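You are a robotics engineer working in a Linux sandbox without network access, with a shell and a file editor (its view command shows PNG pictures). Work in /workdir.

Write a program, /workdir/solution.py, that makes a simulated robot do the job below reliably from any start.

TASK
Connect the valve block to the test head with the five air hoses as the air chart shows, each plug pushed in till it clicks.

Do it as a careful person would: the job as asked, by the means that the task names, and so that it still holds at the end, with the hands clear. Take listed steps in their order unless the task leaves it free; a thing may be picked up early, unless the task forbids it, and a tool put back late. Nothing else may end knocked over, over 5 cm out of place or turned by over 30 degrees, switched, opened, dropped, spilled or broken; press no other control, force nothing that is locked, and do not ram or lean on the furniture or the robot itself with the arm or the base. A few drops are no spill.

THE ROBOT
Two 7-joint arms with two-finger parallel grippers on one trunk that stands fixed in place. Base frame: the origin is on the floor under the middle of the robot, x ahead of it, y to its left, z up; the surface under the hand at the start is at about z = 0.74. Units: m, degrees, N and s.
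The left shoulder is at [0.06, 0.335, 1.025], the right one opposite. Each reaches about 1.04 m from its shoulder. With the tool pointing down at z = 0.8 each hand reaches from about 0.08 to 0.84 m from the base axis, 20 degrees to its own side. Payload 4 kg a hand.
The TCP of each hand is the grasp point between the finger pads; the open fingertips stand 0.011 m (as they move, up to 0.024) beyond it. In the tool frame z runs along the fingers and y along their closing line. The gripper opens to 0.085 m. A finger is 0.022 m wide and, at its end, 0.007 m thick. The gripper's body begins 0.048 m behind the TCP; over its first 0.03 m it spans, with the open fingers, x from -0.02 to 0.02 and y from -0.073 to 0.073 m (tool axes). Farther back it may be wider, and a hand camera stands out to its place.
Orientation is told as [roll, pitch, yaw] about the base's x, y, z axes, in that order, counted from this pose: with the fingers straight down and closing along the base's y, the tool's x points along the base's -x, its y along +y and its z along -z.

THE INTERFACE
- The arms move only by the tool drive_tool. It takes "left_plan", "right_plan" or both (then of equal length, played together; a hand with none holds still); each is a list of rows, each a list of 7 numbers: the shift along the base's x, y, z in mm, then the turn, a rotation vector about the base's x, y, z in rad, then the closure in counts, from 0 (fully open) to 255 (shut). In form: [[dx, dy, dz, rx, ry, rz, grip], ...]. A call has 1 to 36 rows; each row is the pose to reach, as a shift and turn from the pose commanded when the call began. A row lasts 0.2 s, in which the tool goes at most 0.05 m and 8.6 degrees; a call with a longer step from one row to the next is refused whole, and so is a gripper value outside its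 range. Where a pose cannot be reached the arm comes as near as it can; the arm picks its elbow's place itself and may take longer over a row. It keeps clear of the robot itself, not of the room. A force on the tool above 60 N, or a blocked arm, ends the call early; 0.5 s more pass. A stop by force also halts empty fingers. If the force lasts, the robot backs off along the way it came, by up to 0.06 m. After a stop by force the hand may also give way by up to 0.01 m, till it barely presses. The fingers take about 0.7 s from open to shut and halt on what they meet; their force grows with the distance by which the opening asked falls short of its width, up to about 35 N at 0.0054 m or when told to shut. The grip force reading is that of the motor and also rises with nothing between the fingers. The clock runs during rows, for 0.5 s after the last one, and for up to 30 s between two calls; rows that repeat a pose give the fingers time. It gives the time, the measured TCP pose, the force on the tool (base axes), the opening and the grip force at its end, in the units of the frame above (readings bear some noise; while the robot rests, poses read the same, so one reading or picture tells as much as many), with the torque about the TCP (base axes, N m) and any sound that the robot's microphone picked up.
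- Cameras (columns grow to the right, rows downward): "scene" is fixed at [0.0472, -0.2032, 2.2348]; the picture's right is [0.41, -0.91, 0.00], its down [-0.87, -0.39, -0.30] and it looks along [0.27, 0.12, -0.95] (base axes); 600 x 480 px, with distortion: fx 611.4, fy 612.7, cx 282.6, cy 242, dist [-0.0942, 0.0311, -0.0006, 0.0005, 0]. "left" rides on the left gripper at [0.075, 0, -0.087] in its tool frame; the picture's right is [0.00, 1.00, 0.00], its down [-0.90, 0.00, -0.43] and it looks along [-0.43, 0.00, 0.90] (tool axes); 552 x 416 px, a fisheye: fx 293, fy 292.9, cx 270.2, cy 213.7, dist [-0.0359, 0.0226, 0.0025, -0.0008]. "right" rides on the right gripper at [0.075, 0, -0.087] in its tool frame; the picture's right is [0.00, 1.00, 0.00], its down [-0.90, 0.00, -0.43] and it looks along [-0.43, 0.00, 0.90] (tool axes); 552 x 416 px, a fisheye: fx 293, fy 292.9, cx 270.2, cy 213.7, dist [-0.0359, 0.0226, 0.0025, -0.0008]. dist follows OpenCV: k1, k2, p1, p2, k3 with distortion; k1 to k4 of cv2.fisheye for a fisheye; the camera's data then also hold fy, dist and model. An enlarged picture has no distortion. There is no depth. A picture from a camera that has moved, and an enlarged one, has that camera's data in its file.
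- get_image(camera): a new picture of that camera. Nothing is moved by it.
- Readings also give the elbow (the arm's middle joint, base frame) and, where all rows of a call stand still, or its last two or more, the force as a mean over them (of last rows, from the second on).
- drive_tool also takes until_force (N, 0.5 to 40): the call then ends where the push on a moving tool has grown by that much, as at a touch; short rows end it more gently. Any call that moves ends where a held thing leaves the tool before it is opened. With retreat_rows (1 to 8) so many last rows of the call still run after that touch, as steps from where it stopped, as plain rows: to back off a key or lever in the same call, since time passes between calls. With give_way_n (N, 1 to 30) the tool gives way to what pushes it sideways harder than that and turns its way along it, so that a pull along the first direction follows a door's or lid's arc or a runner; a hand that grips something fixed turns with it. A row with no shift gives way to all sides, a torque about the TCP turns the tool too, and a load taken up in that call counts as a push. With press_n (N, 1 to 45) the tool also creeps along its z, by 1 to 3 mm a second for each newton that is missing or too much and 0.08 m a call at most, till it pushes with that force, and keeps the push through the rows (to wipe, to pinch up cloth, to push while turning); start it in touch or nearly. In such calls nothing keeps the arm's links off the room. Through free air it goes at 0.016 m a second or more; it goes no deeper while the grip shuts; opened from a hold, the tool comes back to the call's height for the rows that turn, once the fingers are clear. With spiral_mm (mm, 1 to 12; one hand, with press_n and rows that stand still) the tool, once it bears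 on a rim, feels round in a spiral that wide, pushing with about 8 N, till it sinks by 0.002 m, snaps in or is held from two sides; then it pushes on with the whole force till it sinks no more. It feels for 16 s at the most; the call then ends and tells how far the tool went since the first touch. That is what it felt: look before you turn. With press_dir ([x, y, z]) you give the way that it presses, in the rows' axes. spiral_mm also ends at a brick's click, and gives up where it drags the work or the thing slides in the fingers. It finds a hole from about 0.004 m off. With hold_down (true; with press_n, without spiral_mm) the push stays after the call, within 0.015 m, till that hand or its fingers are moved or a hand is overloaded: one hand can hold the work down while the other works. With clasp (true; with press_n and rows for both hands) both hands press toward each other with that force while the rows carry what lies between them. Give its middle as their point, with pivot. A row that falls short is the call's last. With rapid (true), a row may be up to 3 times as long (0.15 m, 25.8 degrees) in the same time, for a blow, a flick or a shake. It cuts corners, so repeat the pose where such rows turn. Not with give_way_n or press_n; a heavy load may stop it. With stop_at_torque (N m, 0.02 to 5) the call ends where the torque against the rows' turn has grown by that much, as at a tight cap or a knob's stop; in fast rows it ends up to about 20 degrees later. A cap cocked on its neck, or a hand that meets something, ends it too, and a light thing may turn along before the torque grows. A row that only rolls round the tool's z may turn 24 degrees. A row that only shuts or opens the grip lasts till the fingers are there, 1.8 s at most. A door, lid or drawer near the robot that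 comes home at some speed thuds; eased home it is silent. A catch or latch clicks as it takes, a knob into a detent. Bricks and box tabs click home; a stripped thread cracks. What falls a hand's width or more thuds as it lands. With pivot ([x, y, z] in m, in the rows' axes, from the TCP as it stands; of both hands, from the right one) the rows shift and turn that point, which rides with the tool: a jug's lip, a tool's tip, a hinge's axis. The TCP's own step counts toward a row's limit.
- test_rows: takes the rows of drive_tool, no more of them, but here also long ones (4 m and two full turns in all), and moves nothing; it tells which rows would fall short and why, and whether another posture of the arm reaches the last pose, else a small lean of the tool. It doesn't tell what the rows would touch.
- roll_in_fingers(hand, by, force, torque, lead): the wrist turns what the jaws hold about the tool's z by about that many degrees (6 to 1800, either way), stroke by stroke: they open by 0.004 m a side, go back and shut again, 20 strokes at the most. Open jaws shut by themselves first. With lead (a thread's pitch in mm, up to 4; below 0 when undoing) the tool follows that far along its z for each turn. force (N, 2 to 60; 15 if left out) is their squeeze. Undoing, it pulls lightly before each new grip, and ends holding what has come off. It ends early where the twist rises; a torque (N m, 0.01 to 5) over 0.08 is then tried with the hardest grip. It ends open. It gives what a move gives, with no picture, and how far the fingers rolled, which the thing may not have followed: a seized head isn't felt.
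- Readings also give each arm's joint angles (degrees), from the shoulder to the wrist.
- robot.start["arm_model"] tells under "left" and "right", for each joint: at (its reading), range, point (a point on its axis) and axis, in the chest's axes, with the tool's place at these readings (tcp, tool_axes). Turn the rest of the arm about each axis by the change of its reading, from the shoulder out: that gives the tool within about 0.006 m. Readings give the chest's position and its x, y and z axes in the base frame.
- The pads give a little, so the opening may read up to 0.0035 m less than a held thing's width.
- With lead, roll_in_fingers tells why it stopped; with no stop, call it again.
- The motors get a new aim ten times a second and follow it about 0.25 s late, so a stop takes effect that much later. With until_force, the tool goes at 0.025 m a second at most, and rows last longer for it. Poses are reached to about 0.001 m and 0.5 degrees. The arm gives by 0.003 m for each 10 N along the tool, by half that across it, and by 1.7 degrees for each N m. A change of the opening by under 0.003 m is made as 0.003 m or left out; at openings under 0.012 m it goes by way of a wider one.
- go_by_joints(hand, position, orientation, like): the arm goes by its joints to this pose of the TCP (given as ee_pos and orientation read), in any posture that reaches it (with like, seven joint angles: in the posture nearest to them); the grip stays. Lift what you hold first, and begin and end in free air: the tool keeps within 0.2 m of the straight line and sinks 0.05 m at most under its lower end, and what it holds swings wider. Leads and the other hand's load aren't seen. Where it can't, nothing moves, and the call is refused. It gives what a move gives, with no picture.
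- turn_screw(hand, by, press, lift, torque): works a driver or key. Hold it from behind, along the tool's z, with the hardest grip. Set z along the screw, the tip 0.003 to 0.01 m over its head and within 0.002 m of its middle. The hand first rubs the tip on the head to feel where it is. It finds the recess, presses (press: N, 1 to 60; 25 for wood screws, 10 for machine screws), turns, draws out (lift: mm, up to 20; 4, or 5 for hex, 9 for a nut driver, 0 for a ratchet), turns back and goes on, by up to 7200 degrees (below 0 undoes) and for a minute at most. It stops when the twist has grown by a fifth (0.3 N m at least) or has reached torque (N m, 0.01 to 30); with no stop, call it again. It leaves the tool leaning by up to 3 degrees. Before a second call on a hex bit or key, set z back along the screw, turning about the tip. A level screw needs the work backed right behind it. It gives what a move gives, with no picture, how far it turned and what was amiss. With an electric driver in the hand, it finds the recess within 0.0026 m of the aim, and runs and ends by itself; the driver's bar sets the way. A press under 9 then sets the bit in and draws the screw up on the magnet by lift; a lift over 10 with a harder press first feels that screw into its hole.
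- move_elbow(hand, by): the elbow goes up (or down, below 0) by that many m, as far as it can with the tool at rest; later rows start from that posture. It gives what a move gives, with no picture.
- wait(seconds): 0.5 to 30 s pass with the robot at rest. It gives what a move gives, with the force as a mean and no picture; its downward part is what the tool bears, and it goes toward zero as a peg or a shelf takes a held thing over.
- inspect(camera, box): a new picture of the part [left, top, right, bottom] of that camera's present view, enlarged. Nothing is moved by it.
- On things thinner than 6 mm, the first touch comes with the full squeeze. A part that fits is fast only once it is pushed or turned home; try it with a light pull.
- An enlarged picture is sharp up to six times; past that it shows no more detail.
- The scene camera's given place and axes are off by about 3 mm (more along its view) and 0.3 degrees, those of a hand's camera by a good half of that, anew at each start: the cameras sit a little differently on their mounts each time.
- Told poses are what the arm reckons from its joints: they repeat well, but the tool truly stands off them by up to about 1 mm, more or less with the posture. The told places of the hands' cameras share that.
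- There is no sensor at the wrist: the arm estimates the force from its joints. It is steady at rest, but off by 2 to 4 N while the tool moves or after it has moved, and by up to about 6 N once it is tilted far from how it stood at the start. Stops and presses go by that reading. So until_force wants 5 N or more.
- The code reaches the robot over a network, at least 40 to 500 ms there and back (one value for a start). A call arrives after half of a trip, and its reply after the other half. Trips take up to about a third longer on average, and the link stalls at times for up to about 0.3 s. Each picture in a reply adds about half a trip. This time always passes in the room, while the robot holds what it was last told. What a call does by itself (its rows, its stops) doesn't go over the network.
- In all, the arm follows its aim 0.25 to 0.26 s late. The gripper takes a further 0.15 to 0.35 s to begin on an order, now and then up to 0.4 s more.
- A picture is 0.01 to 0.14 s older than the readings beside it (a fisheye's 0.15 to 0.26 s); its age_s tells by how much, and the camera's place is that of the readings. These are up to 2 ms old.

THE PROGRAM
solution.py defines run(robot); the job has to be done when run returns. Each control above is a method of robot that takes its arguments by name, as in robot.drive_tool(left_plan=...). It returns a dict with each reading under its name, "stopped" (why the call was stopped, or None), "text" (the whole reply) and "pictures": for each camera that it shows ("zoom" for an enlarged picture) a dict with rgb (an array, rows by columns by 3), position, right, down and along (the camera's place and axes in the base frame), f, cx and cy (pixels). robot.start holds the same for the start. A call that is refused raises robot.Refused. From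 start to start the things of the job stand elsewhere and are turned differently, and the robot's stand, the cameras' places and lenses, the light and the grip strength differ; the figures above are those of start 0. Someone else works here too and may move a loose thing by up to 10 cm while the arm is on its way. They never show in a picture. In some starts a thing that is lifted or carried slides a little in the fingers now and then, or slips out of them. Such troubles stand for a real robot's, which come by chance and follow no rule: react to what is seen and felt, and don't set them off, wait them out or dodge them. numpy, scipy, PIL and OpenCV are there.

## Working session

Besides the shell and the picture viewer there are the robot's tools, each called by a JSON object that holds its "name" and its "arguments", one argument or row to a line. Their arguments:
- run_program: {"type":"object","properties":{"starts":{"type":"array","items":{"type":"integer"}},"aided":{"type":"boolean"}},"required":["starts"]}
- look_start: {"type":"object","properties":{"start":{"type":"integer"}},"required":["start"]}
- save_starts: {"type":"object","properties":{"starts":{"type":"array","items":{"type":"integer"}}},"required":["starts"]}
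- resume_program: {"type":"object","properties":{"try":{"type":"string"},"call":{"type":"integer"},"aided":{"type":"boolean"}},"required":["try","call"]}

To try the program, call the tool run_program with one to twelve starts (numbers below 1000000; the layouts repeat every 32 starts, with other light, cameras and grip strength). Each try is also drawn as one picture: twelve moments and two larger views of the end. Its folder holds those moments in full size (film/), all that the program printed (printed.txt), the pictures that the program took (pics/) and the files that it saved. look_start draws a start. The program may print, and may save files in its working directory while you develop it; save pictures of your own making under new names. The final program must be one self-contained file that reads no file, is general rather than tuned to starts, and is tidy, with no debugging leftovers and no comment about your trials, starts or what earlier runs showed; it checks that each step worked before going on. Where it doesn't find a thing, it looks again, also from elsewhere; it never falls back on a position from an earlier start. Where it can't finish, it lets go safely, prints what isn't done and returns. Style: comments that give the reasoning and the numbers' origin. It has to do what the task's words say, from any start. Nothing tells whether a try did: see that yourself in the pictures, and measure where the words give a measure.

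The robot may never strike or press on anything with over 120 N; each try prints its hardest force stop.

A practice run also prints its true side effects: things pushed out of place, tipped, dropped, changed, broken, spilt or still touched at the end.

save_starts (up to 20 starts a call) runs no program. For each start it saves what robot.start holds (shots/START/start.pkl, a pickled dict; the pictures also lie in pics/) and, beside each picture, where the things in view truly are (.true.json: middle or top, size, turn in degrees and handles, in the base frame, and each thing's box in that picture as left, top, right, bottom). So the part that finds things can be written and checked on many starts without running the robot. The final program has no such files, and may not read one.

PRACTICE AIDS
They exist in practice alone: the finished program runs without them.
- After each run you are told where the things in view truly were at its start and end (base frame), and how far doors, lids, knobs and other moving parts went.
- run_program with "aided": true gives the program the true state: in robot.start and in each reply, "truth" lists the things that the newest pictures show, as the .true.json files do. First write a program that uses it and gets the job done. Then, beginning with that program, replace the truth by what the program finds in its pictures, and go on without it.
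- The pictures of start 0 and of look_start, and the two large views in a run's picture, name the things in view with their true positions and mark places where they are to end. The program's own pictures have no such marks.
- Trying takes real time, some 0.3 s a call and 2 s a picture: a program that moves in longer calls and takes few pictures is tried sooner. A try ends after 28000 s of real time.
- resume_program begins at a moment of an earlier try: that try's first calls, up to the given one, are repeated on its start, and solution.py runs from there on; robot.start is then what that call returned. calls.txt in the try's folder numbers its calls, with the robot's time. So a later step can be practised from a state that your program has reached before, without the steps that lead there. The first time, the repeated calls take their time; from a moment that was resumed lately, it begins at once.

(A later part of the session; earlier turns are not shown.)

```bash
cd /workdir && ls && ls runs && wc -l src/*.py dev/*.py && cat runs/011_start0/notes.txt | head -150
```

```text
base_exp.py
build.sh
dev
exp1.py
exp2.py
geo.py
mont.py
pics
runs
shots
solution.py
src
start0
t1.py
t2.py
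t3.py
t4.py
t5.py
t6.py
t7.py
t8.py
t9.py
view
003_start0
004_start0
005_start0
006_start0
007_start0
008_start0
009_start11
010_start0
010_start13
010_start14
010_start16
010_start17
010_start18
010_start4
010_start7
011_start0
  138 src/10_core.py
   81 src/20_ports.py
   99 src/25_chart.py
  223 src/30_map.py
  103 src/35_plug.py
  201 src/40_plan.py
  141 src/50_arms.py
  333 src/60_job.py
   66 dev/collect.py
   62 dev/data.py
   15 dev/log.py
   52 dev/rec.py
   10 dev/show.py
 1524 total
[18] round blue blocked []
[28] hold blue left [  0.    0.  -17.6] [-4.2  0.3 -9. ] -8.982 0.6
[30] insert blue left 0.00693 [] stopped in row 3 (left hand): it sank and bears again, or is held from two sides; the commanded pose is now the measured one
[33] hold blue left [  0.    0.  -17.6] [-4.2  0.5 -9.2] -8.58 0.5667
[35] insert blue left 0.006597 [] stopped in row 3 (left hand): it sank and bears again, or is held from two sides; the commanded pose is now the measured one
[38] hold blue left [  0.    0.  -17.6] [-4.1  0.4 -9.1] -8.782 0.5444
[40] insert blue left 0.007633 [] stopped in row 3 (left hand): it sank and bears again, or is held from two sides; the commanded pose is now the measured one
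[41] PRINT Trying again: the blue plug didn't click in
[47] round red blocked ['right']
[47] shift Shift(cost=np.float64(0.10416854331144214), hand='right', point=array([ 0.3581, -0.0799,  0.746 ]), yaw=np.float64(-1.6769246741447519), move=array([-0.03, -0.  ,  0.  ]), turn=np.float64(-0.3490658503988659), opening=0.017)
[57] round blue blocked []
[67] hold blue left [  0.    0.  -17.1] [-4.1  0.6 -9.4] -9.684 0.6222
[69] insert blue left 0.0131 ['snap'] stopped in row 3 (left hand): it sank and bears again, or is held from two sides; the commanded pose is now the measured one
[71] hold blue right [  0.    0.  -17.6] [-4.9  0.3 -9.1] -9.172 0.6
[73] insert blue right 0.01386 ['snap'] stopped in row 3 (right hand): it sank and bears again, or is held from two sides; the commanded pose is now the measured one
[78] round red blocked []
[88] hold red left [  0.    0.  -17.8] [ -4.5   0.3 -11.5] -5.541 0.6154
[90] insert red left 0.01374 ['snap'] stopped in row 3 (left hand): it sank and bears again, or is held from two sides; the commanded pose is now the measured one
[92] hold red right [  0.    0.  -17.5] [-5.   0.4 -9.8] -6.756 0.6
[94] insert red right 0.01395 ['snap'] stopped in row 3 (right hand): it sank and bears again, or is held from two sides; the commanded pose is now the measured one
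[99] round green blocked []
[109] hold green left [  0.    0.  -17.5] [-4.5  0.3 -9.4] -6.624 0.6
[111] insert green left 0.01356 ['snap'] stopped in row 3 (left hand): it sank and bears again, or is held from two sides; the commanded pose is now the measured one
[113] hold green right [  0.    0.  -17.3] [-4.7  0.3 -8.6] -7.487 0.6111
[115] insert green right 0.008646 [] stopped in row 3 (right hand): it sank and bears again, or is held from two sides; the commanded pose is now the measured one
[118] hold green right [  0.    0.  -17.3] [-4.8  0.3 -9.5] -6.558 0.6111
[120] insert green right 0.008282 [] stopped in row 3 (right hand): it sank and bears again, or is held from two sides; the commanded pose is now the measured one
[123] hold green right [  0.    0.  -17.3] [-5.1 -0.  -8.9] -6.812 0.6111
[125] insert green right 0.008184 [] stopped in row 3 (right hand): it sank and bears again, or is held from two sides; the commanded pose is now the measured one
[126] PRINT Trying again: the green plug didn't click in
[134] round green blocked []
[142] hold green right [  0.    0.  -17.2] [-4.7  0.2 -8.9] -8.113 0.6111
[144] insert green right 0.01352 ['snap'] stopped in row 3 (right hand): it sank and bears again, or is held from two sides; the commanded pose is now the measured one
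[149] round white blocked ['right']
[149] shift Shift(cost=np.float64(0.5265463752812222), hand='right', point=array([ 0.4788, -0.0649,  0.746 ]), yaw=np.float64(-1.3119450540362871), move=array([-0.015, -0.   ,  0.   ]), turn=np.float64(-0.3490658503988659), opening=0.017)
[159] round white blocked ['right']
[159] shift Shift(cost=np.float64(0.5035059010959634), hand='right', point=array([ 0.4635, -0.0589,  0.746 ]), yaw=np.float64(-1.516008440994738), move=array([-0.015, -0.   ,  0.   ]), turn=np.float64(-0.3490658503988659), opening=0.017)
[169] round white blocked []
[177] PRINT Trying again: stopped in row 10 (right hand): the held thing left the tool; the commanded pose is now the measured one
[185] round yellow blocked ['right']
[185] shift Shift(cost=np.float64(0.12301773608644707), hand='right', point=array([ 0.4616, -0.2209,  0.746 ]), yaw=np.float64(-1.3965972330072458), move=array([-0.135,  0.02 ,  0.   ]), turn=np.float64(-0.6981317007977318), opening=0.017)
[195] round yellow blocked []
[205] hold yellow left [  0.    0.  -17.9] [-4.6  0.2 -9.7] -8.433 0.5889
[207] insert yellow left 0.01301 ['snap'] stopped in row 3 (left hand): it sank and bears again, or is held from two sides; the commanded pose is now the measured one
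[209] hold yellow right [  0.    0.  -16.9] [-5.5  0.2 -9.9] -5.539 0.5889
[211] insert yellow right 0.01472 ['snap'] stopped in row 3 (right hand): it sank and bears again, or is held from two sides; the commanded pose is now the measured one
[216] round white blocked []
[226] hold white left [  0.    0.  -17.4] [-7.2  0.4 -6.1] 66.65 0.8125
[228] insert white left 0.01378 ['snap'] stopped in row 3 (left hand): it sank and bears again, or is held from two sides; the commanded pose is now the measured one
[230] hold white right [  0.   0. -17.] [ -5.2   0.  -31.2] -36.16 0.2188
[232] insert white right 0.01445 ['snap'] stopped in row 3 (right hand): it sank and bears again, or is held from two sides; the commanded pose is now the measured one
[235] PRINT Not connected: []
[235] PRINT cpu 25.9
```

```bash
cd /workdir && cat src/10_core.py src/50_arms.py src/60_job.py
```

```text
from collections import Counter, defaultdict, namedtuple

import cv2
import numpy as np
from scipy import ndimage, optimize, sparse
from scipy.sparse import csgraph
from scipy.spatial.transform import Rotation

HANDS = ("left", "right")
SIDE = {"left": 1.0, "right": -1.0}
UP = np.array([0.0, 0.0, 1.0])

# ---- The robot (m), from its description unless said otherwise ----
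BENCH_Z = 0.74                                  # first guess; the ports' height refines it
TOOL_DOWN = np.diag([-1.0, 1.0, -1.0])          # tool axes at orientation [0, 0, 0]
MOUNT = np.array([0.075, 0.0, -0.087])          # hand camera in the tool frame
FINGERTIP = 0.0237                              # beyond the TCP when nearly shut
OPEN, SHUT = 0, 255
# The grey side strip of an open finger pad, measured in the hand cameras' pictures:
# its plane (tool x), the y of its middle, its width and the z of its rear end.
STRIP_X, STRIP_Y, STRIP_WIDTH, STRIP_REAR = 0.011, 0.04683, 0.0052, -0.026

# ---- The parts (m), measured in close pictures ----
PORT_PITCH = 0.036
PORT_HEIGHT = 0.052                             # bore above the bench
COUPLER_LENGTH, COUPLER_RADIUS = 0.018, 0.011
# Along a plug from its tip: steel nipple, steel hex, coloured sleeve, its taper.
NIPPLE_END, HEX_END, SLEEVE_END, PLUG_END = 0.0128, 0.020, 0.040, 0.0464
SLEEVE_RADIUS, TAPER_RADIUS, HOSE_RADIUS = 0.0078, 0.0047, 0.003
HOSE_LENGTH = 0.527                             # between the plugs
# The pads (22 mm wide) grip the sleeve alone: on the hex's corners a plug swivels and jams.
GRIP_AT = 0.0335
# Hue of each hose (degrees) once the bench's own colour is divided out; white has none.
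HUES = {"red": 0.0, "yellow": 44.0, "green": 123.0, "blue": 219.0}
COLOURS = (*HUES, "white")
# Boxes round each fixture: inward from, inward to, half width, height (from the middle port).
VALVE_BLOCK = [(COUPLER_LENGTH, 0.074, 0.098, 0.108), (COUPLER_LENGTH - 0.004, 0.06, 0.116, 0.008)]
TEST_HEAD = [(COUPLER_LENGTH, 0.042, 0.098, 0.095), (COUPLER_LENGTH - 0.004, 0.05, 0.116, 0.008),
             (0.05, 0.235, 0.128, 0.02), (0.055, 0.235, 0.118, 0.1), (0.06, 0.235, 0.06, 0.225)]


def unit(v):
    return v / (np.linalg.norm(v, axis=-1, keepdims=True) + 1e-12)


def heading(yaw, pitch=0.0):
    """Unit vector at this yaw and this rise above the level (rad)."""
    return np.array([np.cos(yaw) * np.cos(pitch), np.sin(yaw) * np.cos(pitch), np.sin(pitch)])


def ramp(value, low, high):
    return np.clip((value - low) / (high - low), 0.0, 1.0)


def peak_at(values, places):
    """Place of the highest value, refined by a parabola through its neighbours."""
    i = int(np.argmax(values[1:-1])) + 1
    a, b, c = values[i - 1:i + 2]
    return places[i] + np.clip(0.5 * (a - c) / (a - 2 * b + c - 1e-12), -1, 1) * (places[1] - places[0])


def counts(opening):
    """Gripper value for an opening: 85 mm over 255 counts, linear within 0.3 mm."""
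    return int(round(255 * (1 - opening / 0.085)))


# ======================================================================== cameras

class View:
    """A hand camera's picture with its geometry and the pose of the tool that took it."""

    # Camera axes (right, down, along) in the tool frame: it leans by 25.48 degrees.
    LEAN = np.radians(25.48)
    IN_TOOL = np.array([[0, 1, 0], [-np.cos(LEAN), 0, -np.sin(LEAN)], [-np.sin(LEAN), 0, np.cos(LEAN)]])

    def __init__(self, picture, offset=np.zeros(3), mount=MOUNT, balance=np.ones(3)):
        self.rgb = np.asarray(picture["rgb"], np.float32)
        self.balance = balance                          # the grey bench's tint in this camera
        u, _, vt = np.linalg.svd(np.array([picture[k] for k in ("right", "down", "along")], float))
        self.axes = u @ vt
        self.tool_axes = self.axes.T @ self.IN_TOOL
        self.tcp = np.asarray(picture["position"], float) - self.tool_axes @ MOUNT - offset
        self.position = self.tcp + self.tool_axes @ mount
        self.focal = np.array([picture["f"], picture.get("fy", picture["f"])])
        self.centre = np.array([picture["cx"], picture["cy"]])
        self.fisheye = np.asarray(picture["dist"]) if picture.get("model") == "fisheye" else None

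    def _bend(self, angle):
        return np.polyval(np.r_[self.fisheye[::-1], 1.0], angle * angle)

    def project(self, points):
        c = (np.asarray(points) - self.position) @ self.axes.T
        if self.fisheye is None:
            return c[..., :2] / np.maximum(c[..., 2:], 1e-6) * self.focal + self.centre
        radius = np.hypot(c[..., 0], c[..., 1]) + 1e-12
        angle = np.arctan2(radius, c[..., 2])
        return c[..., :2] * (angle * self._bend(angle) / radius)[..., None] * self.focal + self.centre

    def rays(self, pixels):
        """Unit rays (base frame) through pixels of an enlarged picture."""
        flat = (np.asarray(pixels, float) - self.centre) / self.focal
        return unit(np.concatenate([flat, np.ones_like(flat[..., :1])], -1)) @ self.axes

    def sample(self, points, image=None):
        """The picture (or an image derived from it) at a 2-d array of points; 0 outside."""
        pixels = self.project(points).astype(np.float32)
        return cv2.remap(self.rgb if image is None else image, pixels[..., 0], pixels[..., 1], cv2.INTER_LINEAR)

    def from_tool(self, points):
        return np.asarray(points) @ self.tool_axes.T + self.tcp

    def to_tool(self, points):
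        return (np.asarray(points) - self.tcp) @ self.tool_axes


def measure_mount(view):
    """The camera's true place in the tool frame, from a picture of the open fingers.

    The picture is laid on the plane of the pads' grey side strips. A camera that sits
    nearer to that plane than told shows them further apart; the other two errors shift them.
    """
    ys, zs = np.arange(0.036, 0.058, 0.0001), np.arange(-0.036, -0.004, 0.0001)
    width = int(round(STRIP_WIDTH / 0.0001))
    middles, rears = [], []
    for side in (-1, 1):
        z, y = np.meshgrid(zs, side * ys, indexing="ij")
        grey = view.sample(view.from_tool(np.stack([np.full_like(y, STRIP_X), y, z], -1))).mean(2)
        slope = ndimage.gaussian_filter1d(grey[zs > -0.019].mean(0), 3, order=1)
        rise, fall = slope[:-width], -slope[width:]
        middle = peak_at(np.minimum(rise, fall) + 0.5 * (rise + fall), ys) + STRIP_WIDTH / 2
        along = ndimage.gaussian_filter1d(grey[:, abs(ys - middle) < 0.0017].mean(1), 4, order=1)
        middles.append(side * middle)
        rears.append(peak_at(along[zs < -0.018], zs))
    scale = (middles[1] - middles[0]) / (2 * STRIP_Y)
    mount = np.array([STRIP_X + (MOUNT[0] - STRIP_X) / scale, -np.mean(middles) / scale,
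                      STRIP_REAR - (np.mean(rears) - MOUNT[2]) / scale])
    plausible = abs(rears[0] - rears[1]) < 0.002 and np.linalg.norm(mount - MOUNT) < 0.009
    return mount if plausible else None


# ======================================================================== motion

class Pose:
    """A tool pose: TCP, yaw (rad, not wrapped), then pitch and roll in the yawed frame."""

    def __init__(self, position, yaw=0.0, pitch=0.0, roll=0.0):
        self.position = np.array(position, float)
        self.angles = np.array([yaw, pitch, roll], float)

    @property
    def rotation(self):
        return Rotation.from_euler("ZYX", self.angles)

    @property
    def axes(self):
        return self.rotation.as_matrix() @ TOOL_DOWN

    def moved(self, shift):
        return Pose(self.position + shift, *self.angles)

    def at_height(self, z):
        return self.moved((z - self.position[2]) * UP)

    def toward(self, other, share):
        return Pose(self.position + share * (other.position - self.position),
                    *(self.angles + share * (other.angles - self.angles)))


class Setback(Exception):
    """A step didn't work out; the hands are freed and the bench is surveyed anew."""


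class Arms:
    """Moves the hands by absolute poses and keeps the latest readings."""

    MAX_ROWS = 36

    def __init__(self, robot):
        self.robot = robot
        self.reading = robot.start
        self.grip = {hand: OPEN for hand in HANDS}
        self.sounds = []
        self.offset, self.mount, self.balance = {}, {}, {}
        for hand in HANDS:
            picture = robot.start["pictures"][hand]
            # Camera places and TCP readings differ by a small fixed shift; work in the TCP's frame.
            self.offset[hand] = View(picture).tcp - self.pose(hand).position
            self.mount[hand], self.balance[hand] = MOUNT, np.ones(3)

    def pose(self, hand):
        rotation = Rotation.from_euler("xyz", self.reading[hand + "_orientation"], degrees=True)
        yaw, pitch, roll = rotation.as_euler("ZYX")
        return Pose(self.reading[hand + "_ee_pos"], self.wrist_yaw(hand, yaw), pitch, roll)

    @staticmethod
    def wrist_yaw(hand, yaw):
        """The yaw as this wrist gets there: it turns 300 degrees outward, but only 30 inward."""
        return SIDE[hand] * ((SIDE[hand] * yaw + np.pi / 4) % (2 * np.pi) - np.pi / 4)

    def width(self, hand):
        return self.reading[hand + "_width"]

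    def call(self, control, **arguments):
        self.reading = getattr(self.robot, control)(**arguments)
        if self.reading.get("heard"):
            self.sounds.append(str(self.reading["heard"]))
        return self.reading

    def rows(self, hand, poses):
        """drive_tool rows for these poses, counted from where the tool is now."""
        now = self.pose(hand)
        return [[*map(float, 1000 * (p.position - now.position)),
                 *map(float, (p.rotation * now.rotation.inv()).as_rotvec()), self.grip[hand]] for p in poses]

    def move(self, paths, step=0.04, **options):
        """Takes each hand through its waypoints (as many for each); raises if it doesn't get there."""
        tracks = {hand: [self.pose(hand)] for hand in paths}
        for leg in zip(*paths.values()):
            starts = [tracks[hand][-1] for hand in paths]
            count = 1 + int(max(max(np.linalg.norm(b.position - a.position) / step,
                                    np.linalg.norm(b.angles - a.angles) / np.radians(7.5))
                                for a, b in zip(starts, leg)))
            for hand, a, b in zip(paths, starts, leg):
                tracks[hand] += [a.toward(b, k / count) for k in range(1, count + 1)]
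        # The last pose is repeated so that readings and pictures show the arm at rest.
        tracks = {hand: track[1:] + track[-1:] for hand, track in tracks.items()}
        total = len(next(iter(tracks.values())))
        self.keep_apart([tracks.get(hand, [self.pose(hand)] * total) for hand in HANDS])
        # A row's turn is a rotation vector, so a call must stay well under half a turn.
        first = 0
        while first < total:
            last = first + 1
            while last < min(total, first + self.MAX_ROWS) and all(
                    abs(track[last].angles[0] - track[first].angles[0]) < 2.5 for track in tracks.values()):
                last += 1
            plans = {hand + "_plan": self.rows(hand, track[first:last]) for hand, track in tracks.items()}
            if self.call("drive_tool", **plans, **options)["stopped"]:
                raise Setback(self.reading["stopped"])
            first = last
        for hand, track in tracks.items():
            now, goal = self.pose(hand), track[-1]
            if (np.linalg.norm(now.position - goal.position) > 0.008
                    or (now.rotation * goal.rotation.inv()).magnitude() > np.radians(4)):
                raise Setback(f"the {hand} hand fell short of {goal.position.round(3)}")

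    def keep_apart(self, tracks):
        """The robot doesn't keep its two grippers off each other, so refuse what brings them together."""
        def gap(poses):
            left, right = (p.position + p.rotation.apply(GRIPPER - FINGERTIP * UP) for p in poses)
            return np.linalg.norm(left[:, None] - right, axis=-1).min()

        allowed = min(0.04, gap([self.pose(hand) for hand in HANDS]) - 0.002)
        if any(gap(poses) < allowed for poses in zip(*tracks)):
            raise Setback("the hands would meet")

    def set_grip(self, values):
        self.grip.update(values)
        self.call("drive_tool", **{hand + "_plan": [[0, 0, 0, 0, 0, 0, value]] * 2 for hand, value in values.items()})

    def view(self, hand, picture):
        return View(picture, self.offset[hand], self.mount[hand], self.balance[hand])

    def look(self, hand):
        return self.view(hand, self.robot.get_image(camera=hand)["pictures"][hand])

    def enlarge(self, hand, middle, half):
        """An enlarged picture round that pixel, 'half' pixels to each side if the frame allows."""
        height, width = self.robot.start["pictures"][hand]["rgb"].shape[:2]
        half = np.minimum(half, [width / 2, height / 2])
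        middle = np.clip(middle, half, [width, height] - half)
        box = [int(v) for v in (*(middle - half), *(middle + half))]
        return self.view(hand, self.robot.inspect(camera=hand, box=box)["pictures"]["zoom"])

    def look_at(self, hand, point, half):
        pose = self.pose(hand)
        right, down, along = View.IN_TOOL @ pose.axes.T
        expected = dict(self.robot.start["pictures"][hand], right=right, down=down, along=along,
                        position=pose.position + pose.axes @ MOUNT + self.offset[hand])
        return self.enlarge(hand, self.view(hand, expected).project(point), half)


# ======================================================================== the job

class Job:
    # A posture from which each wrist has its full outward turn, with the elbows up and out.
    POSTURE = {"left": [5, 20, -32, 80, 10, 82, 143], "right": [-35, 26, -68, 85, 24, 85, 147]}
    TRAVEL = 0.15               # TCP above the bench: the fingertips clear the valves by 18 mm
    CARRY = 0.125
    PUSH = 25                   # N; a plug latches at about 20 and slides in the fingers at about 30
    MAX_ROUNDS = 60

    def __init__(self, robot):
        self.arms = Arms(robot)
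        self.rows, self.chart = None, None
        self.seated = set()                             # (hand, port) of the plugs that have clicked
        self.carried = {}                               # hand: the poses it went through with a plug
        self.setbacks, self.tried = Counter(), defaultdict(list)

    # ---- finding the fixtures and reading the chart ----

    def get_ready(self):
        """Brings the arms into a known posture and calibrates their cameras."""
        arms = self.arms
        homes = {hand: Pose([0.42, SIDE[hand] * 0.24 - 0.06, 1.14]) for hand in HANDS}
        arms.move({hand: [homes[hand]] for hand in HANDS})
        for hand in HANDS:
            if np.abs(np.subtract(arms.reading[hand + "_joint angles"], self.POSTURE[hand])).max() > 45:
                arms.call("go_by_joints", hand=hand, position=homes[hand].position.tolist(),
                          orientation=[0, 0, 0], like=self.POSTURE[hand])
< truncated lines 310-327 >
...lambda row: -row.middle[1])))
        raise Setback("the valve block and the test head were not both found")

    def measure_ports(self, rough):
        """Each hand measures its row from close by, so that its arm's own errors cancel.

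        Returns the lettering at the ports. The tool leans back to keep the fingers out of the way.
        """
        arms = self.arms
        views, rows = {hand: [] for hand in HANDS}, {}
        for back, aside, up, pitch in ((0.05, 0, 0.098, -35), (0.03, 0, 0.083, -10), (0.07, 0.02, 0.09, -30),
                                       (0.04, -0.02, 0.1, -20)):
            arms.move({hand: [Pose(row.middle - back * row.inward + aside * row.leftward + up * UP, row.yaw,
                                   np.radians(pitch))] for hand, row in rough.items()})
            for hand, row in rough.items():
                if rows.get(hand) is None:
                    views[hand].append(arms.look_at(hand, row.middle + 0.009 * row.inward + 0.012 * UP, (140, 60)))
                    rows[hand] = fit_row(row, views[hand])
            if None not in rows.values():
                break
        else:
            raise Setback("the ports could not be measured")
        for hand, row in rows.items():
            face = views[hand][0].sample((row.ports[:4] + row.ports[1:])[None] / 2 + COUPLER_LENGTH * row.inward)
            row.boxes = TEST_HEAD if np.median(face[..., 2] / face[..., 0]) > 1.35 else VALVE_BLOCK    # the head is blue
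        self.rows = rows
        self.middle = np.mean([row.middle for row in rows.values()], 0)
        self.floor = {hand: row.middle[2] - PORT_HEIGHT for hand, row in rows.items()}
        return {hand: port_labels(rows[hand], views[hand][0]) for hand in HANDS}

    def find_chart(self, labels):
        """Looks for the chart behind the fixtures, from several places if need be."""
        arms = self.arms
        self.go_to_survey()
        for hand, aside, up in (("left", 0.26, 0.36), ("left", 0.16, 0.42), ("left", 0.38, 0.36),
                                ("right", -0.2, 0.38), ("left", 0.26, 0.46), ("right", -0.36, 0.38)):
            place = [self.middle[0] - 0.07, self.middle[1] + aside, self.floor[hand] + up]
            arms.move({hand: [Pose(place, 0, np.radians(-40))]})
            bars = find_bars(arms.look(hand))
            if bars is not None:
                low, high = np.vstack(bars).min(0), np.vstack(bars).max(0)
                # The labels stand out by half a bar's length on each side.
                self.chart = read_chart(arms.enlarge(hand, (low + high) / 2, 1.1 * (high - low).max()), labels)
                if self.chart:
                    return
        raise Setback("the air chart could not be read")

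    # ---- surveying ----

    def height(self, hand, above):
        return self.floor[hand] + above

    def rise(self, hands=HANDS):
        """Takes these hands straight up to where they can travel."""
        poses = {hand: self.arms.pose(hand) for hand in hands}
        low = {hand: [pose.at_height(self.height(hand, self.TRAVEL))] for hand, pose in poses.items()
               if pose.position[2] < self.height(hand, self.TRAVEL - 0.005)}
        if low:
            self.arms.move(low)

    def go_to_survey(self, shift=(0.0, 0.0)):
        """From here the two cameras see the bench from its front edge to the ports."""
        self.rise()
        self.arms.grip = {hand: OPEN for hand in HANDS}
        self.arms.move({hand: [Pose([self.middle[0] - 0.15 + shift[0], self.middle[1] + SIDE[hand] * (0.23 + shift[1]),
                                     self.height(hand, 0.3)])] for hand in HANDS})

    def survey(self):
        """The present Layout; where a plug doesn't show, more pictures are taken from elsewhere."""
        views = []
        for shift in ((0.0, 0.0), (0.07, -0.12), (-0.05, 0.14)):
            self.go_to_survey(shift)
            views += [self.arms.look(hand) for hand in HANDS]
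            bench = BenchMap(views, self.rows, self.middle[2] - PORT_HEIGHT, self.seated)
            layout = Layout(bench, self.rows, self.chart, self.seated)
            if not layout.unseen and all(hose.plugs[end] for colour, hose in layout.hoses.items()
                                         for end in layout.ends[colour].values()):
                break
        return layout

    # ---- gripping ----

    def over(self, hand, point, yaw, above):
        return Pose(point, self.arms.wrist_yaw(hand, yaw)).at_height(self.height(hand, above))

    def approach(self, poses):
        """Takes the working hands to these poses from above, and an idle one out of their way."""
        paths = {}
        for hand in HANDS:
            idle = Pose([self.middle[0] - 0.17, self.middle[1] + SIDE[hand] * 0.45, self.height(hand, 0.3)])
            goal = poses.get(hand, idle)
            paths[hand] = [goal.at_height(max(goal.position[2], self.height(hand, self.TRAVEL + 0.05))), goal]
        self.arms.move(paths)

    def look_at_plugs(self, colour, plugs):
        """Measures each plug from straight above, where its height doesn't matter."""
        poses = {}
        for hand, plug in plugs.items():
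            pose = self.over(hand, plug.point + MOUNT[0] * plug.axis, plug.yaw, self.TRAVEL)
            while fixture_gap(self.rows, self.seated, placed(GRIPPER, pose.position - FINGERTIP * UP, plug.yaw)).min() < 0.012:
                pose = pose.moved(0.02 * UP)
            poses[hand] = pose
        self.approach(poses)
        found = {}
        for hand, plug in plugs.items():
            guess = Plug([*plug.point[:2], self.height(hand, SLEEVE_RADIUS)], plug.yaw)
            found[hand] = fit_lying_plug([self.arms.look_at(hand, guess.at(0.027), 60)], colour, guess)
            if found[hand].score < 0.6:
                raise Setback(f"the {colour} plug no longer lies where it was seen")
        return found

    def take(self, grips, opening):
        """Lowers the hands onto these (point, yaw) and shuts them. Returns the poses they grip in."""
        arms = self.arms
        # A hose is so thin that the fingertips must all but touch the bench.
        on_plug = opening == GRIP_OPENING
        depth = FINGERTIP + (0.0015 if on_plug else 0.0002)
        poses = {hand: self.over(hand, point, yaw, depth) for hand, (point, yaw) in grips.items()}
        arms.grip.update({hand: counts(opening) for hand in grips})
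        arms.move({hand: [pose.at_height(max(arms.pose(hand).position[2], self.height(hand, self.TRAVEL))),
                          pose.at_height(self.height(hand, self.TRAVEL)), pose.moved(0.02 * UP)]
                   for hand, pose in poses.items()}, step=0.025)
        for hand, pose in poses.items():
            try:
                arms.move({hand: [pose]}, step=0.005, until_force=10)
            except Setback:
                # A finger that stands on a neighbouring hose still reaches below a plug's middle.
                if arms.pose(hand).position[2] - pose.position[2] > (0.0045 if on_plug else 0.002):
                    raise
        arms.set_grip({hand: SHUT for hand in grips})
        low, high = (0.0135, 0.0172) if on_plug else (0.0015, 0.008)
        for hand in grips:
            if not low < arms.width(hand) < high:
                raise Setback(f"the {hand} fingers shut on {1000 * arms.width(hand):.1f} mm")
        return {hand: arms.pose(hand) for hand in grips}

    def let_go(self, hands):
        """Opens just enough to clear a sleeve and not the neighbours, and rises."""
        self.arms.set_grip({hand: counts(GRIP_OPENING) for hand in hands})
        for hand in hands:
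            self.carried.pop(hand, None)
        self.rise(hands)

    def free_hands(self):
        """After a setback: lays down what is held, back along the way it came, and rises."""
        held = {hand: path[::-1] for hand, path in self.carried.items() if self.arms.width(hand) > 0.0015}
        self.let_go([hand for hand in HANDS if hand not in held] or HANDS[:0]) if len(held) < 2 else None
        if held:
            legs = min(len(path) for path in held.values())
            try:
                self.arms.move({hand: path[-legs:] for hand, path in held.items()}, step=0.025)
            finally:
                self.let_go(list(held))

    # ---- the two things a round can do ----

    def shift(self, colour, plan):
        """Moves a plug that can't be gripped cleanly to a free place."""
        hand = plan.hand
        self.tried[colour].append(plan.point)
        self.approach({hand: self.over(hand, plan.point, plan.yaw, self.TRAVEL)})
        start = self.take({hand: (plan.point, plan.yaw)}, plan.opening)[hand]
        goal = Pose(start.position + plan.move, *(start.angles + [plan.turn, 0, 0]))
        # It is laid down from a hose's thickness up, in case another one lies there.
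        self.carried[hand] = [start.moved(0.004 * UP)]
        self.arms.move({hand: [start.moved(0.02 * UP), goal.moved(0.02 * UP), goal.moved(0.005 * UP)]}, step=0.02)
        self.let_go([hand])

    def connect(self, colour, plugs):
        """Picks up the hose's loose plugs, one in each hand, and plugs them in."""
        arms = self.arms
        plugs = self.look_at_plugs(colour, plugs)
        starts = self.take({hand: (plug.point, plug.yaw) for hand, plug in plugs.items()}, GRIP_OPENING)
        paths, holds = {}, {}
        for hand, start in starts.items():
            row = self.rows[hand]
            port = row.ports[self.chart[colour][hand]]
            holds[hand] = Plug([0, 0, self.height(hand, SLEEVE_RADIUS) - start.position[2]], 0.0)
            ready = Pose(port - 0.075 * row.inward, row.yaw).at_height(self.height(hand, self.CARRY))
            # Lift with slack, clear of the fixtures; then turn the plug ahead of bringing it in,
            # so that the hose bows out toward the robot in one clean loop.
            lifted = start.moved(0.05 * UP - 0.015 * heading(start.angles[0]))
            bent = Pose(lifted.toward(ready, 0.25).position, *lifted.toward(ready, 0.5).angles)
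            bent = bent.at_height(ready.position[2])
            bent.position[0] = min(bent.position[0], ready.position[0] - 0.02)
            self.carried[hand] = [start.moved(0.004 * UP), lifted, bent, ready]
            paths[hand] = [lifted, bent, ready]
        try:
            arms.move(paths, step=0.025)
        except Setback:
            for hand, path in self.carried.items():
                now = arms.pose(hand).position
                del path[max(2, 1 + int(np.argmin([np.linalg.norm(p.position - now) for p in path]))):]
            raise
        for hand in starts:
            self.insert(colour, hand, holds[hand])
        self.let_go(list(starts))

    def insert(self, colour, hand, hold):
        """Pushes the held plug home. 'hold' is its place from the TCP with the tool upright at yaw 0."""
        arms, row, number = self.arms, self.rows[hand], self.chart[colour][hand]
        port = row.ports[number]

        def aimed(gap):
            pose = Pose(port - gap * row.inward, row.yaw, hold.pitch)
            return pose.moved(-pose.rotation.apply(hold.at(0.0)))

        for attempt in range(3):
            # The plug may have slid in the fingers: look at it just in front of the port.
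            stand_off = aimed(0.02)
            arms.move({hand: [stand_off.at_height(max(arms.pose(hand).position[2], stand_off.position[2])), stand_off]},
                      step=0.025)
            hold = self.measure_hold(colour, hand, hold)
            arms.move({hand: [aimed(0.01), aimed(0.003)]}, step=0.01)
            heard = len(arms.sounds)
            pivot = arms.pose(hand).rotation.apply(hold.at(0.0))
            arms.call("drive_tool", **{hand + "_plan": [[0, 0, 0, 0, 0, 0, SHUT]] * 3}, press_n=self.PUSH,
                      press_dir=row.inward.tolist(), spiral_mm=5 + attempt, pivot=pivot.tolist())
            pose = arms.pose(hand)
            depth = (pose.position + pose.rotation.apply(hold.at(0.0)) - port) @ row.inward
            note("insert", colour, hand, depth, arms.sounds[heard:], arms.reading["stopped"])
            if any("snap" in sound for sound in arms.sounds[heard:]):
                self.seated.add((hand, number))
                del self.carried[hand]
                return
            if arms.width(hand) < 0.012:
                break
            arms.move({hand: [pose.moved(-0.02 * row.inward)]}, step=0.01)
        raise Setback(f"the {colour} plug didn't click in")

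    def measure_hold(self, colour, hand, hold):
        pose = self.arms.pose(hand)
        if self.arms.width(hand) < 0.012:
            raise Setback(f"the {colour} plug slipped out of the {hand} hand")
        guess = Plug(pose.position + pose.rotation.apply(hold.point), pose.angles[0], hold.pitch - pose.angles[1])
        seen = fit_held_plug(self.arms.look_at(hand, guess.at(0.025), 75), colour, guess)
        new = Plug(pose.rotation.inv().apply(seen.point - pose.position), 0.0, seen.pitch + pose.angles[1])
        note("hold", colour, hand, hold.point * 1000, new.point * 1000, np.degrees(new.pitch), seen.score)
        return hold

    # ---- the whole ----

    def missing(self):
        return [(colour, hand) for colour, ports in self.chart.items() for hand in HANDS
                if (hand, ports[hand]) not in self.seated]

    def work_round(self):
        layout = self.survey()
        if not layout.hoses:
            raise Setback(f"no {layout.unseen[0]} hose is to be seen")
        colour = layout.next_hose(self.setbacks)
        ends = layout.ends[colour]
        blocked = [hand for hand in ends if not layout.can_take(colour, hand)]
        note("round", colour, "blocked", blocked, layout=layout)
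        self.setbacks[colour] += 0.5
        if not blocked:
            self.connect(colour, {hand: layout.hoses[colour].plugs[end] for hand, end in ends.items()})
            return
        # A plug that nothing can get at is drawn out by moving the other end.
        for hands in (blocked, [hand for hand in ends if hand not in blocked]):
            plans = [plan for hand in hands for plan in [layout.plan_shift(colour, hand, self.tried[colour])] if plan]
            if plans:
                note("shift", min(plans, key=lambda plan: plan.cost))
                self.shift(colour, min(plans, key=lambda plan: plan.cost))
                return
        self.setbacks[colour] += 4
        raise Setback(f"the {colour} hose can't be gripped anywhere")

    def do(self):
        self.get_ready()
        self.find_chart(self.measure_ports(self.find_fixtures()))
        for _ in range(self.MAX_ROUNDS):
            if not self.missing():
                break
            try:
                self.work_round()
            except Setback as trouble:
                print("Trying again:", trouble)
                self.free_hands()
        self.go_to_survey()


def run(robot):
    job = Job(robot)
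    job.do()
    print("Not connected:", job.missing())
```

```bash
cd /workdir && sed -n 22,48p src/60_job.py; cat src/20_ports.py src/35_plug.py
```

```text
    def get_ready(self):
        """Brings the arms into a known posture and calibrates their cameras."""
        arms = self.arms
        homes = {hand: Pose([0.42, SIDE[hand] * 0.24 - 0.06, 1.14]) for hand in HANDS}
        arms.move({hand: [homes[hand]] for hand in HANDS})
        for hand in HANDS:
            if np.abs(np.subtract(arms.reading[hand + "_joint angles"], self.POSTURE[hand])).max() > 45:
                arms.call("go_by_joints", hand=hand, position=homes[hand].position.tolist(),
                          orientation=[0, 0, 0], like=self.POSTURE[hand])
            view = arms.view(hand, arms.robot.start["pictures"][hand])
            mount = measure_mount(view)
            if mount is None:
                mount = measure_mount(arms.look(hand))
            arms.mount[hand] = MOUNT if mount is None else mount
            tint = np.median(view.rgb[60:200, 150:400], (0, 1))     # mostly bench, above the fingers
            arms.balance[hand] = tint / tint.mean()

    def find_fixtures(self):
        """Rough places of the two rows of ports; each hand serves the one on its side."""
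        found = []
        for x, spread, pitch in ((0.44, 0.17, -15), (0.5, 0.25, -20), (0.36, 0.12, -25), (0.56, 0.33, -10)):
            self.arms.move({hand: [Pose([x, SIDE[hand] * spread - 0.06, 1.1], 0, np.radians(pitch))] for hand in HANDS})
            found += [f for hand in HANDS for f in find_rows(self.arms.look(hand)) if f[0] > 0.15]
            rows = [row for _, row in sorted(found, key=lambda f: -f[0])]
            others = [row for row in rows if abs(row.middle[1] - rows[0].middle[1]) > 5 * PORT_PITCH]
            if others:
                return dict(zip(HANDS, sorted([rows[0], others[0]], key=lambda row: -row.middle[1])))


# ======================================================================== ports

class Row:
    """Five ports side by side; index 0 is the leftmost. 'inward' is the way a plug goes in."""

    def __init__(self, middle, yaw):
        self.middle, self.yaw = np.array(middle, float), float(yaw)
        self.inward = heading(yaw)
        self.leftward = heading(yaw + np.pi / 2)
        self.ports = self.middle + np.outer(2 - np.arange(5), self.leftward) * PORT_PITCH
        self.boxes = []                                 # the fixture's bulk, once its kind is known

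    def local(self, points):
        """Points as (inward, leftward, up) from the middle port's mouth."""
        return (np.asarray(points) - self.middle) @ np.array([self.inward, self.leftward, UP]).T


def brassiness(rgb):
    """About 0.6 on brass (and yellow), 0 or less on grey and blue."""
    return (np.minimum(rgb[..., 0], 1.25 * rgb[..., 1]) - rgb[..., 2]) / (rgb.max(-1) + 20)


def find_rows(view):
    """Rough rows of five brass couplers in a wide picture, as (score, Row), best first."""
    step = 0.003
    x, y = np.meshgrid(np.arange(0.35, 0.9, step), np.arange(-0.6, 0.6, step), indexing="ij")
    # Seen from above and in front, a coupler's blob lies about 8 mm behind its mouth.
    points = np.stack([x + 0.008, y, np.full_like(x, BENCH_Z + PORT_HEIGHT)], -1)
    brass = cv2.blur(view.sample(points, np.maximum(brassiness(view.rgb), 0)), (3, 5))
    best, best_yaw = np.zeros_like(brass), np.zeros_like(brass)
    for yaw in np.radians(np.arange(-20, 21, 2.5)):
        def shifted(k):
            return ndimage.shift(brass, k * PORT_PITCH / step * heading(yaw + np.pi / 2)[:2], order=1)
        # All five teeth of the comb must be brass and the gaps between them not.
        score = np.min([shifted(k) for k in range(-2, 3)], 0) - np.mean([shifted(k + 0.5) for k in range(-2, 2)], 0)
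        best_yaw[score > best] = yaw
        best = np.maximum(best, score)
    peaks = np.argwhere((best == ndimage.maximum_filter(best, 41)) & (best > 0.08))
    found = [(best[i, j], Row([x[i, j], y[i, j], BENCH_Z + PORT_HEIGHT], best_yaw[i, j])) for i, j in peaks]
    return sorted(found, key=lambda f: -f[0])


def find_bores(view):
    """Pixel centres of the bores in an enlarged picture: dark ellipses ringed by brass."""
    rgb = cv2.GaussianBlur(view.rgb, (0, 0), 0.8)
    brass = brassiness(rgb) > 0.25
    solid = ndimage.binary_fill_holes(brass)
    labels, _ = ndimage.label(solid & ~brass)
    bores = []
    for number, box in enumerate(ndimage.find_objects(labels), 1):
        # The bore's inner wall may shine like brass, so take the hull of its steel lip.
        hull = cv2.convexHull(np.argwhere(labels[box] == number)[:, ::-1].astype(np.int32))
        moments = cv2.moments(hull)
        if moments["m00"] < 40:
            continue
        inside = cv2.fillConvexPoly(np.zeros(labels[box].shape, np.uint8), hull, 1) > 0
        middle = np.array([moments["m10"], moments["m01"]]) / moments["m00"] + [box[1].start, box[0].start]
        if np.percentile(rgb[box][inside].mean(-1), 40) < 0.6 * np.median(rgb[brass].mean(-1)):
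            bores.append(middle)
    return np.array(bores).reshape(-1, 2)


def fit_row(row, views):
    """The row that fits the bores seen in close views; None if they don't form one."""
    seen = [(view, bores) for view in views for bores in [find_bores(view)] if len(bores) >= 3]
    if len(seen) < 2:
        return None

    def misses(p):
        ports = Row(p[:3], p[3]).ports
        gaps = [view.project(ports)[:, None] - bores for view, bores in seen]
        return np.concatenate([g[np.arange(5), np.linalg.norm(g, axis=2).argmin(1)] for g in gaps])

    p = np.r_[row.middle, row.yaw]
    for softness in (10.0, 1.0):
        p = optimize.least_squares(lambda q: misses(q).ravel(), p, loss="cauchy", f_scale=softness,
                                   x_scale=[0.001, 0.001, 0.001, 0.01]).x
    hit = (np.linalg.norm(misses(p), axis=1) < 2.5).reshape(-1, 5)
    return Row(p[:3], p[3]) if hit.any(0).all() and (hit.sum(1) >= 3).sum() >= 2 else None


# ======================================================================== a plug from close by

def paint(view, colour):
    """How strongly each pixel has this colour. It mixes linearly, so its edges lie true."""
    rgb = cv2.GaussianBlur(view.rgb, (0, 0), 1.5) / view.balance
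    hue, chroma = hue_and_chroma(rgb, 0.0001)
    strength = chroma * rgb.max(-1)
    if colour == "white":
        # The root lifts the white sleeve's dim sides above their shadow.
        return (10 * np.sqrt(np.maximum(rgb.min(-1) - strength, 0.75 * np.median(rgb)))).astype(np.float32)
    return (strength * ramp(hue_gap(hue, colour), 45, 20)).astype(np.float32)


def plug_points(pose, shape):
    """Points given as (from the tip, leftward, up) on a plug with pose (x, y, z, yaw, pitch)."""
    yaw, pitch = pose[3:]
    axes = np.array([-heading(yaw, pitch), heading(yaw + np.pi / 2), heading(yaw, pitch + np.pi / 2)])
    return pose[:3] + (shape - [GRIP_AT, 0, 0]) @ axes


def sleeve_outline(view, pose, colour):
    """Points of the sleeve (plug frame) on its outline in this picture, and the outward normals."""
    turn = np.linspace(0, 2 * np.pi, 40, endpoint=False)
    shape = np.vstack([np.column_stack([np.full(40, s), r * np.cos(turn), r * np.sin(turn)]) for s, r in
                       ((HEX_END, 0.007), (HEX_END + 0.001, SLEEVE_RADIUS), (SLEEVE_END, SLEEVE_RADIUS),
                        (PLUG_END, TAPER_RADIUS))])
    pixels = view.project(plug_points(pose, shape))
    ring = cv2.convexHull(pixels.astype(np.float32), returnPoints=False).ravel()
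    ring = np.r_[ring, ring[0]]
    run = arc_lengths(pixels[ring])
    at = (np.arange(100) + 0.5) / 100 * run[-1]
    points = np.column_stack([np.interp(at, run, shape[ring, k]) for k in range(3)])
    normals = unit(np.diff(pixels[ring], axis=0))[np.searchsorted(run, at) - 1] @ [[0, -1], [1, 0]]
    normals *= np.sign(np.sum(normals * (view.project(plug_points(pose, points)) - pixels.mean(0))))
    # The colour goes on where the hose leaves the sleeve, and white goes on in the steel hex.
    keep = (points[:, 0] < SLEEVE_END + 0.001) | (abs(points[:, 1]) > HOSE_RADIUS + 0.0003)
    if colour == "white":
        keep &= points[:, 0] > HEX_END + 0.002
    return points[keep], normals[keep]


def fit_plug(views, colour, guess, spread, search):
    """Fits the sleeve's outline to enlarged pictures; the score is the share that lies on edges.

    spread tells how far (x, y, z, yaw, pitch) may be off the guess; search lists rough offsets to try.
    """
    images = [paint(view, colour) for view in views]
    start = np.r_[guess.point, guess.yaw, guess.pitch]
    scales = [view.focal[0] / np.linalg.norm(guess.point - view.position) for view in views]

    def across(k, pose, outline, steps):
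        pixels = views[k].project(plug_points(pose, outline[0]))
        lines = (pixels[:, None] + scales[k] * steps[:, None] * outline[1][:, None]).astype(np.float32)
        return pixels, cv2.remap(images[k], lines[..., 0], lines[..., 1], cv2.INTER_LINEAR, None, cv2.BORDER_REPLICATE)

    outline = sleeve_outline(views[-1], start, colour)
    steps = np.array([-0.003, -0.0015, 0.0015, 0.003])
    pose = max((start + offset for offset in search),
               key=lambda p: (across(-1, p, outline, steps)[1] @ [1, 1, -1, -1]).sum())
    for reach in (0.003, 0.002, 0.001, 0.001):
        steps, edges, total = np.arange(-reach, reach, 0.0001), [], 0
        for k, view in enumerate(views):
            outline = sleeve_outline(view, pose, colour)
            pixels, profiles = across(k, pose, outline, steps)
            fall = -ndimage.gaussian_filter1d(profiles, 2, order=1, mode="nearest")
            # A true edge loses a good part of the sleeve's colour within half a millimetre.
            contrast = np.median(across(k, pose, outline, np.array([-0.003, 0.003]))[1] @ [1, -1])
            found = fall.max(1) > max(0.02 * contrast, 0.4)
            # The sleeve's facets make edges too: take the outermost of the strong ones.
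            strong = (fall > 0.5 * fall.max(1, keepdims=True)) & (fall == ndimage.maximum_filter1d(fall, 5))
            last = np.where(strong, steps, -1).max(1, keepdims=True)
            offsets = np.array([peak_at(line, steps) for line in (fall * (steps > last - 0.00025))[found]]).reshape(-1, 1)
            edges.append((outline[0][found], outline[1][found], pixels[found] + scales[k] * offsets * outline[1][found]))
            total += len(found)

        def misses(p):
            return np.concatenate([np.sum((view.project(plug_points(p, points)) - pixels) * normals, 1) / scale
                                   for view, scale, (points, normals, pixels) in zip(views, scales, edges)])

        # Edge errors of 0.15 mm are usual, but neighbouring points share theirs.
        pose = optimize.least_squares(lambda p: np.r_[misses(p) / 0.0003, (p - start) / spread], pose,
                                      loss="soft_l1", x_scale=spread).x
    return Plug(pose[:3], *pose[3:], score=np.sum(abs(misses(pose)) < 0.0004) / total)


def grid(*ranges):
    return np.stack(np.meshgrid(*ranges, indexing="ij"), -1).reshape(-1, len(ranges))


def fit_lying_plug(views, colour, guess):
    """A plug on the bench, or on a hose there, up to 12 mm and 15 degrees off the guess."""
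    shifts = np.arange(-0.012, 0.0121, 0.002)
    return fit_plug(views, colour, guess, np.array([0.01, 0.01, 0.0003, 0.3, 0.01]),
                    grid(shifts, shifts, [0.0], np.radians([-15, -7.5, 0, 7.5, 15]), [0.0]))


def fit_held_plug(view, colour, guess):
    """A plug between the fingers: it can only slide and tip in the plane of their pads."""
    shifts = np.arange(-0.012, 0.0121, 0.002)
    search = grid(shifts, [0.0], [-0.004, 0.0, 0.004], [0.0], np.radians([-20, -10, 0, 10, 20]))
    return fit_plug([view], colour, guess, np.array([0.005, 0.0007, 0.002, 0.015, 0.1]), search)
```

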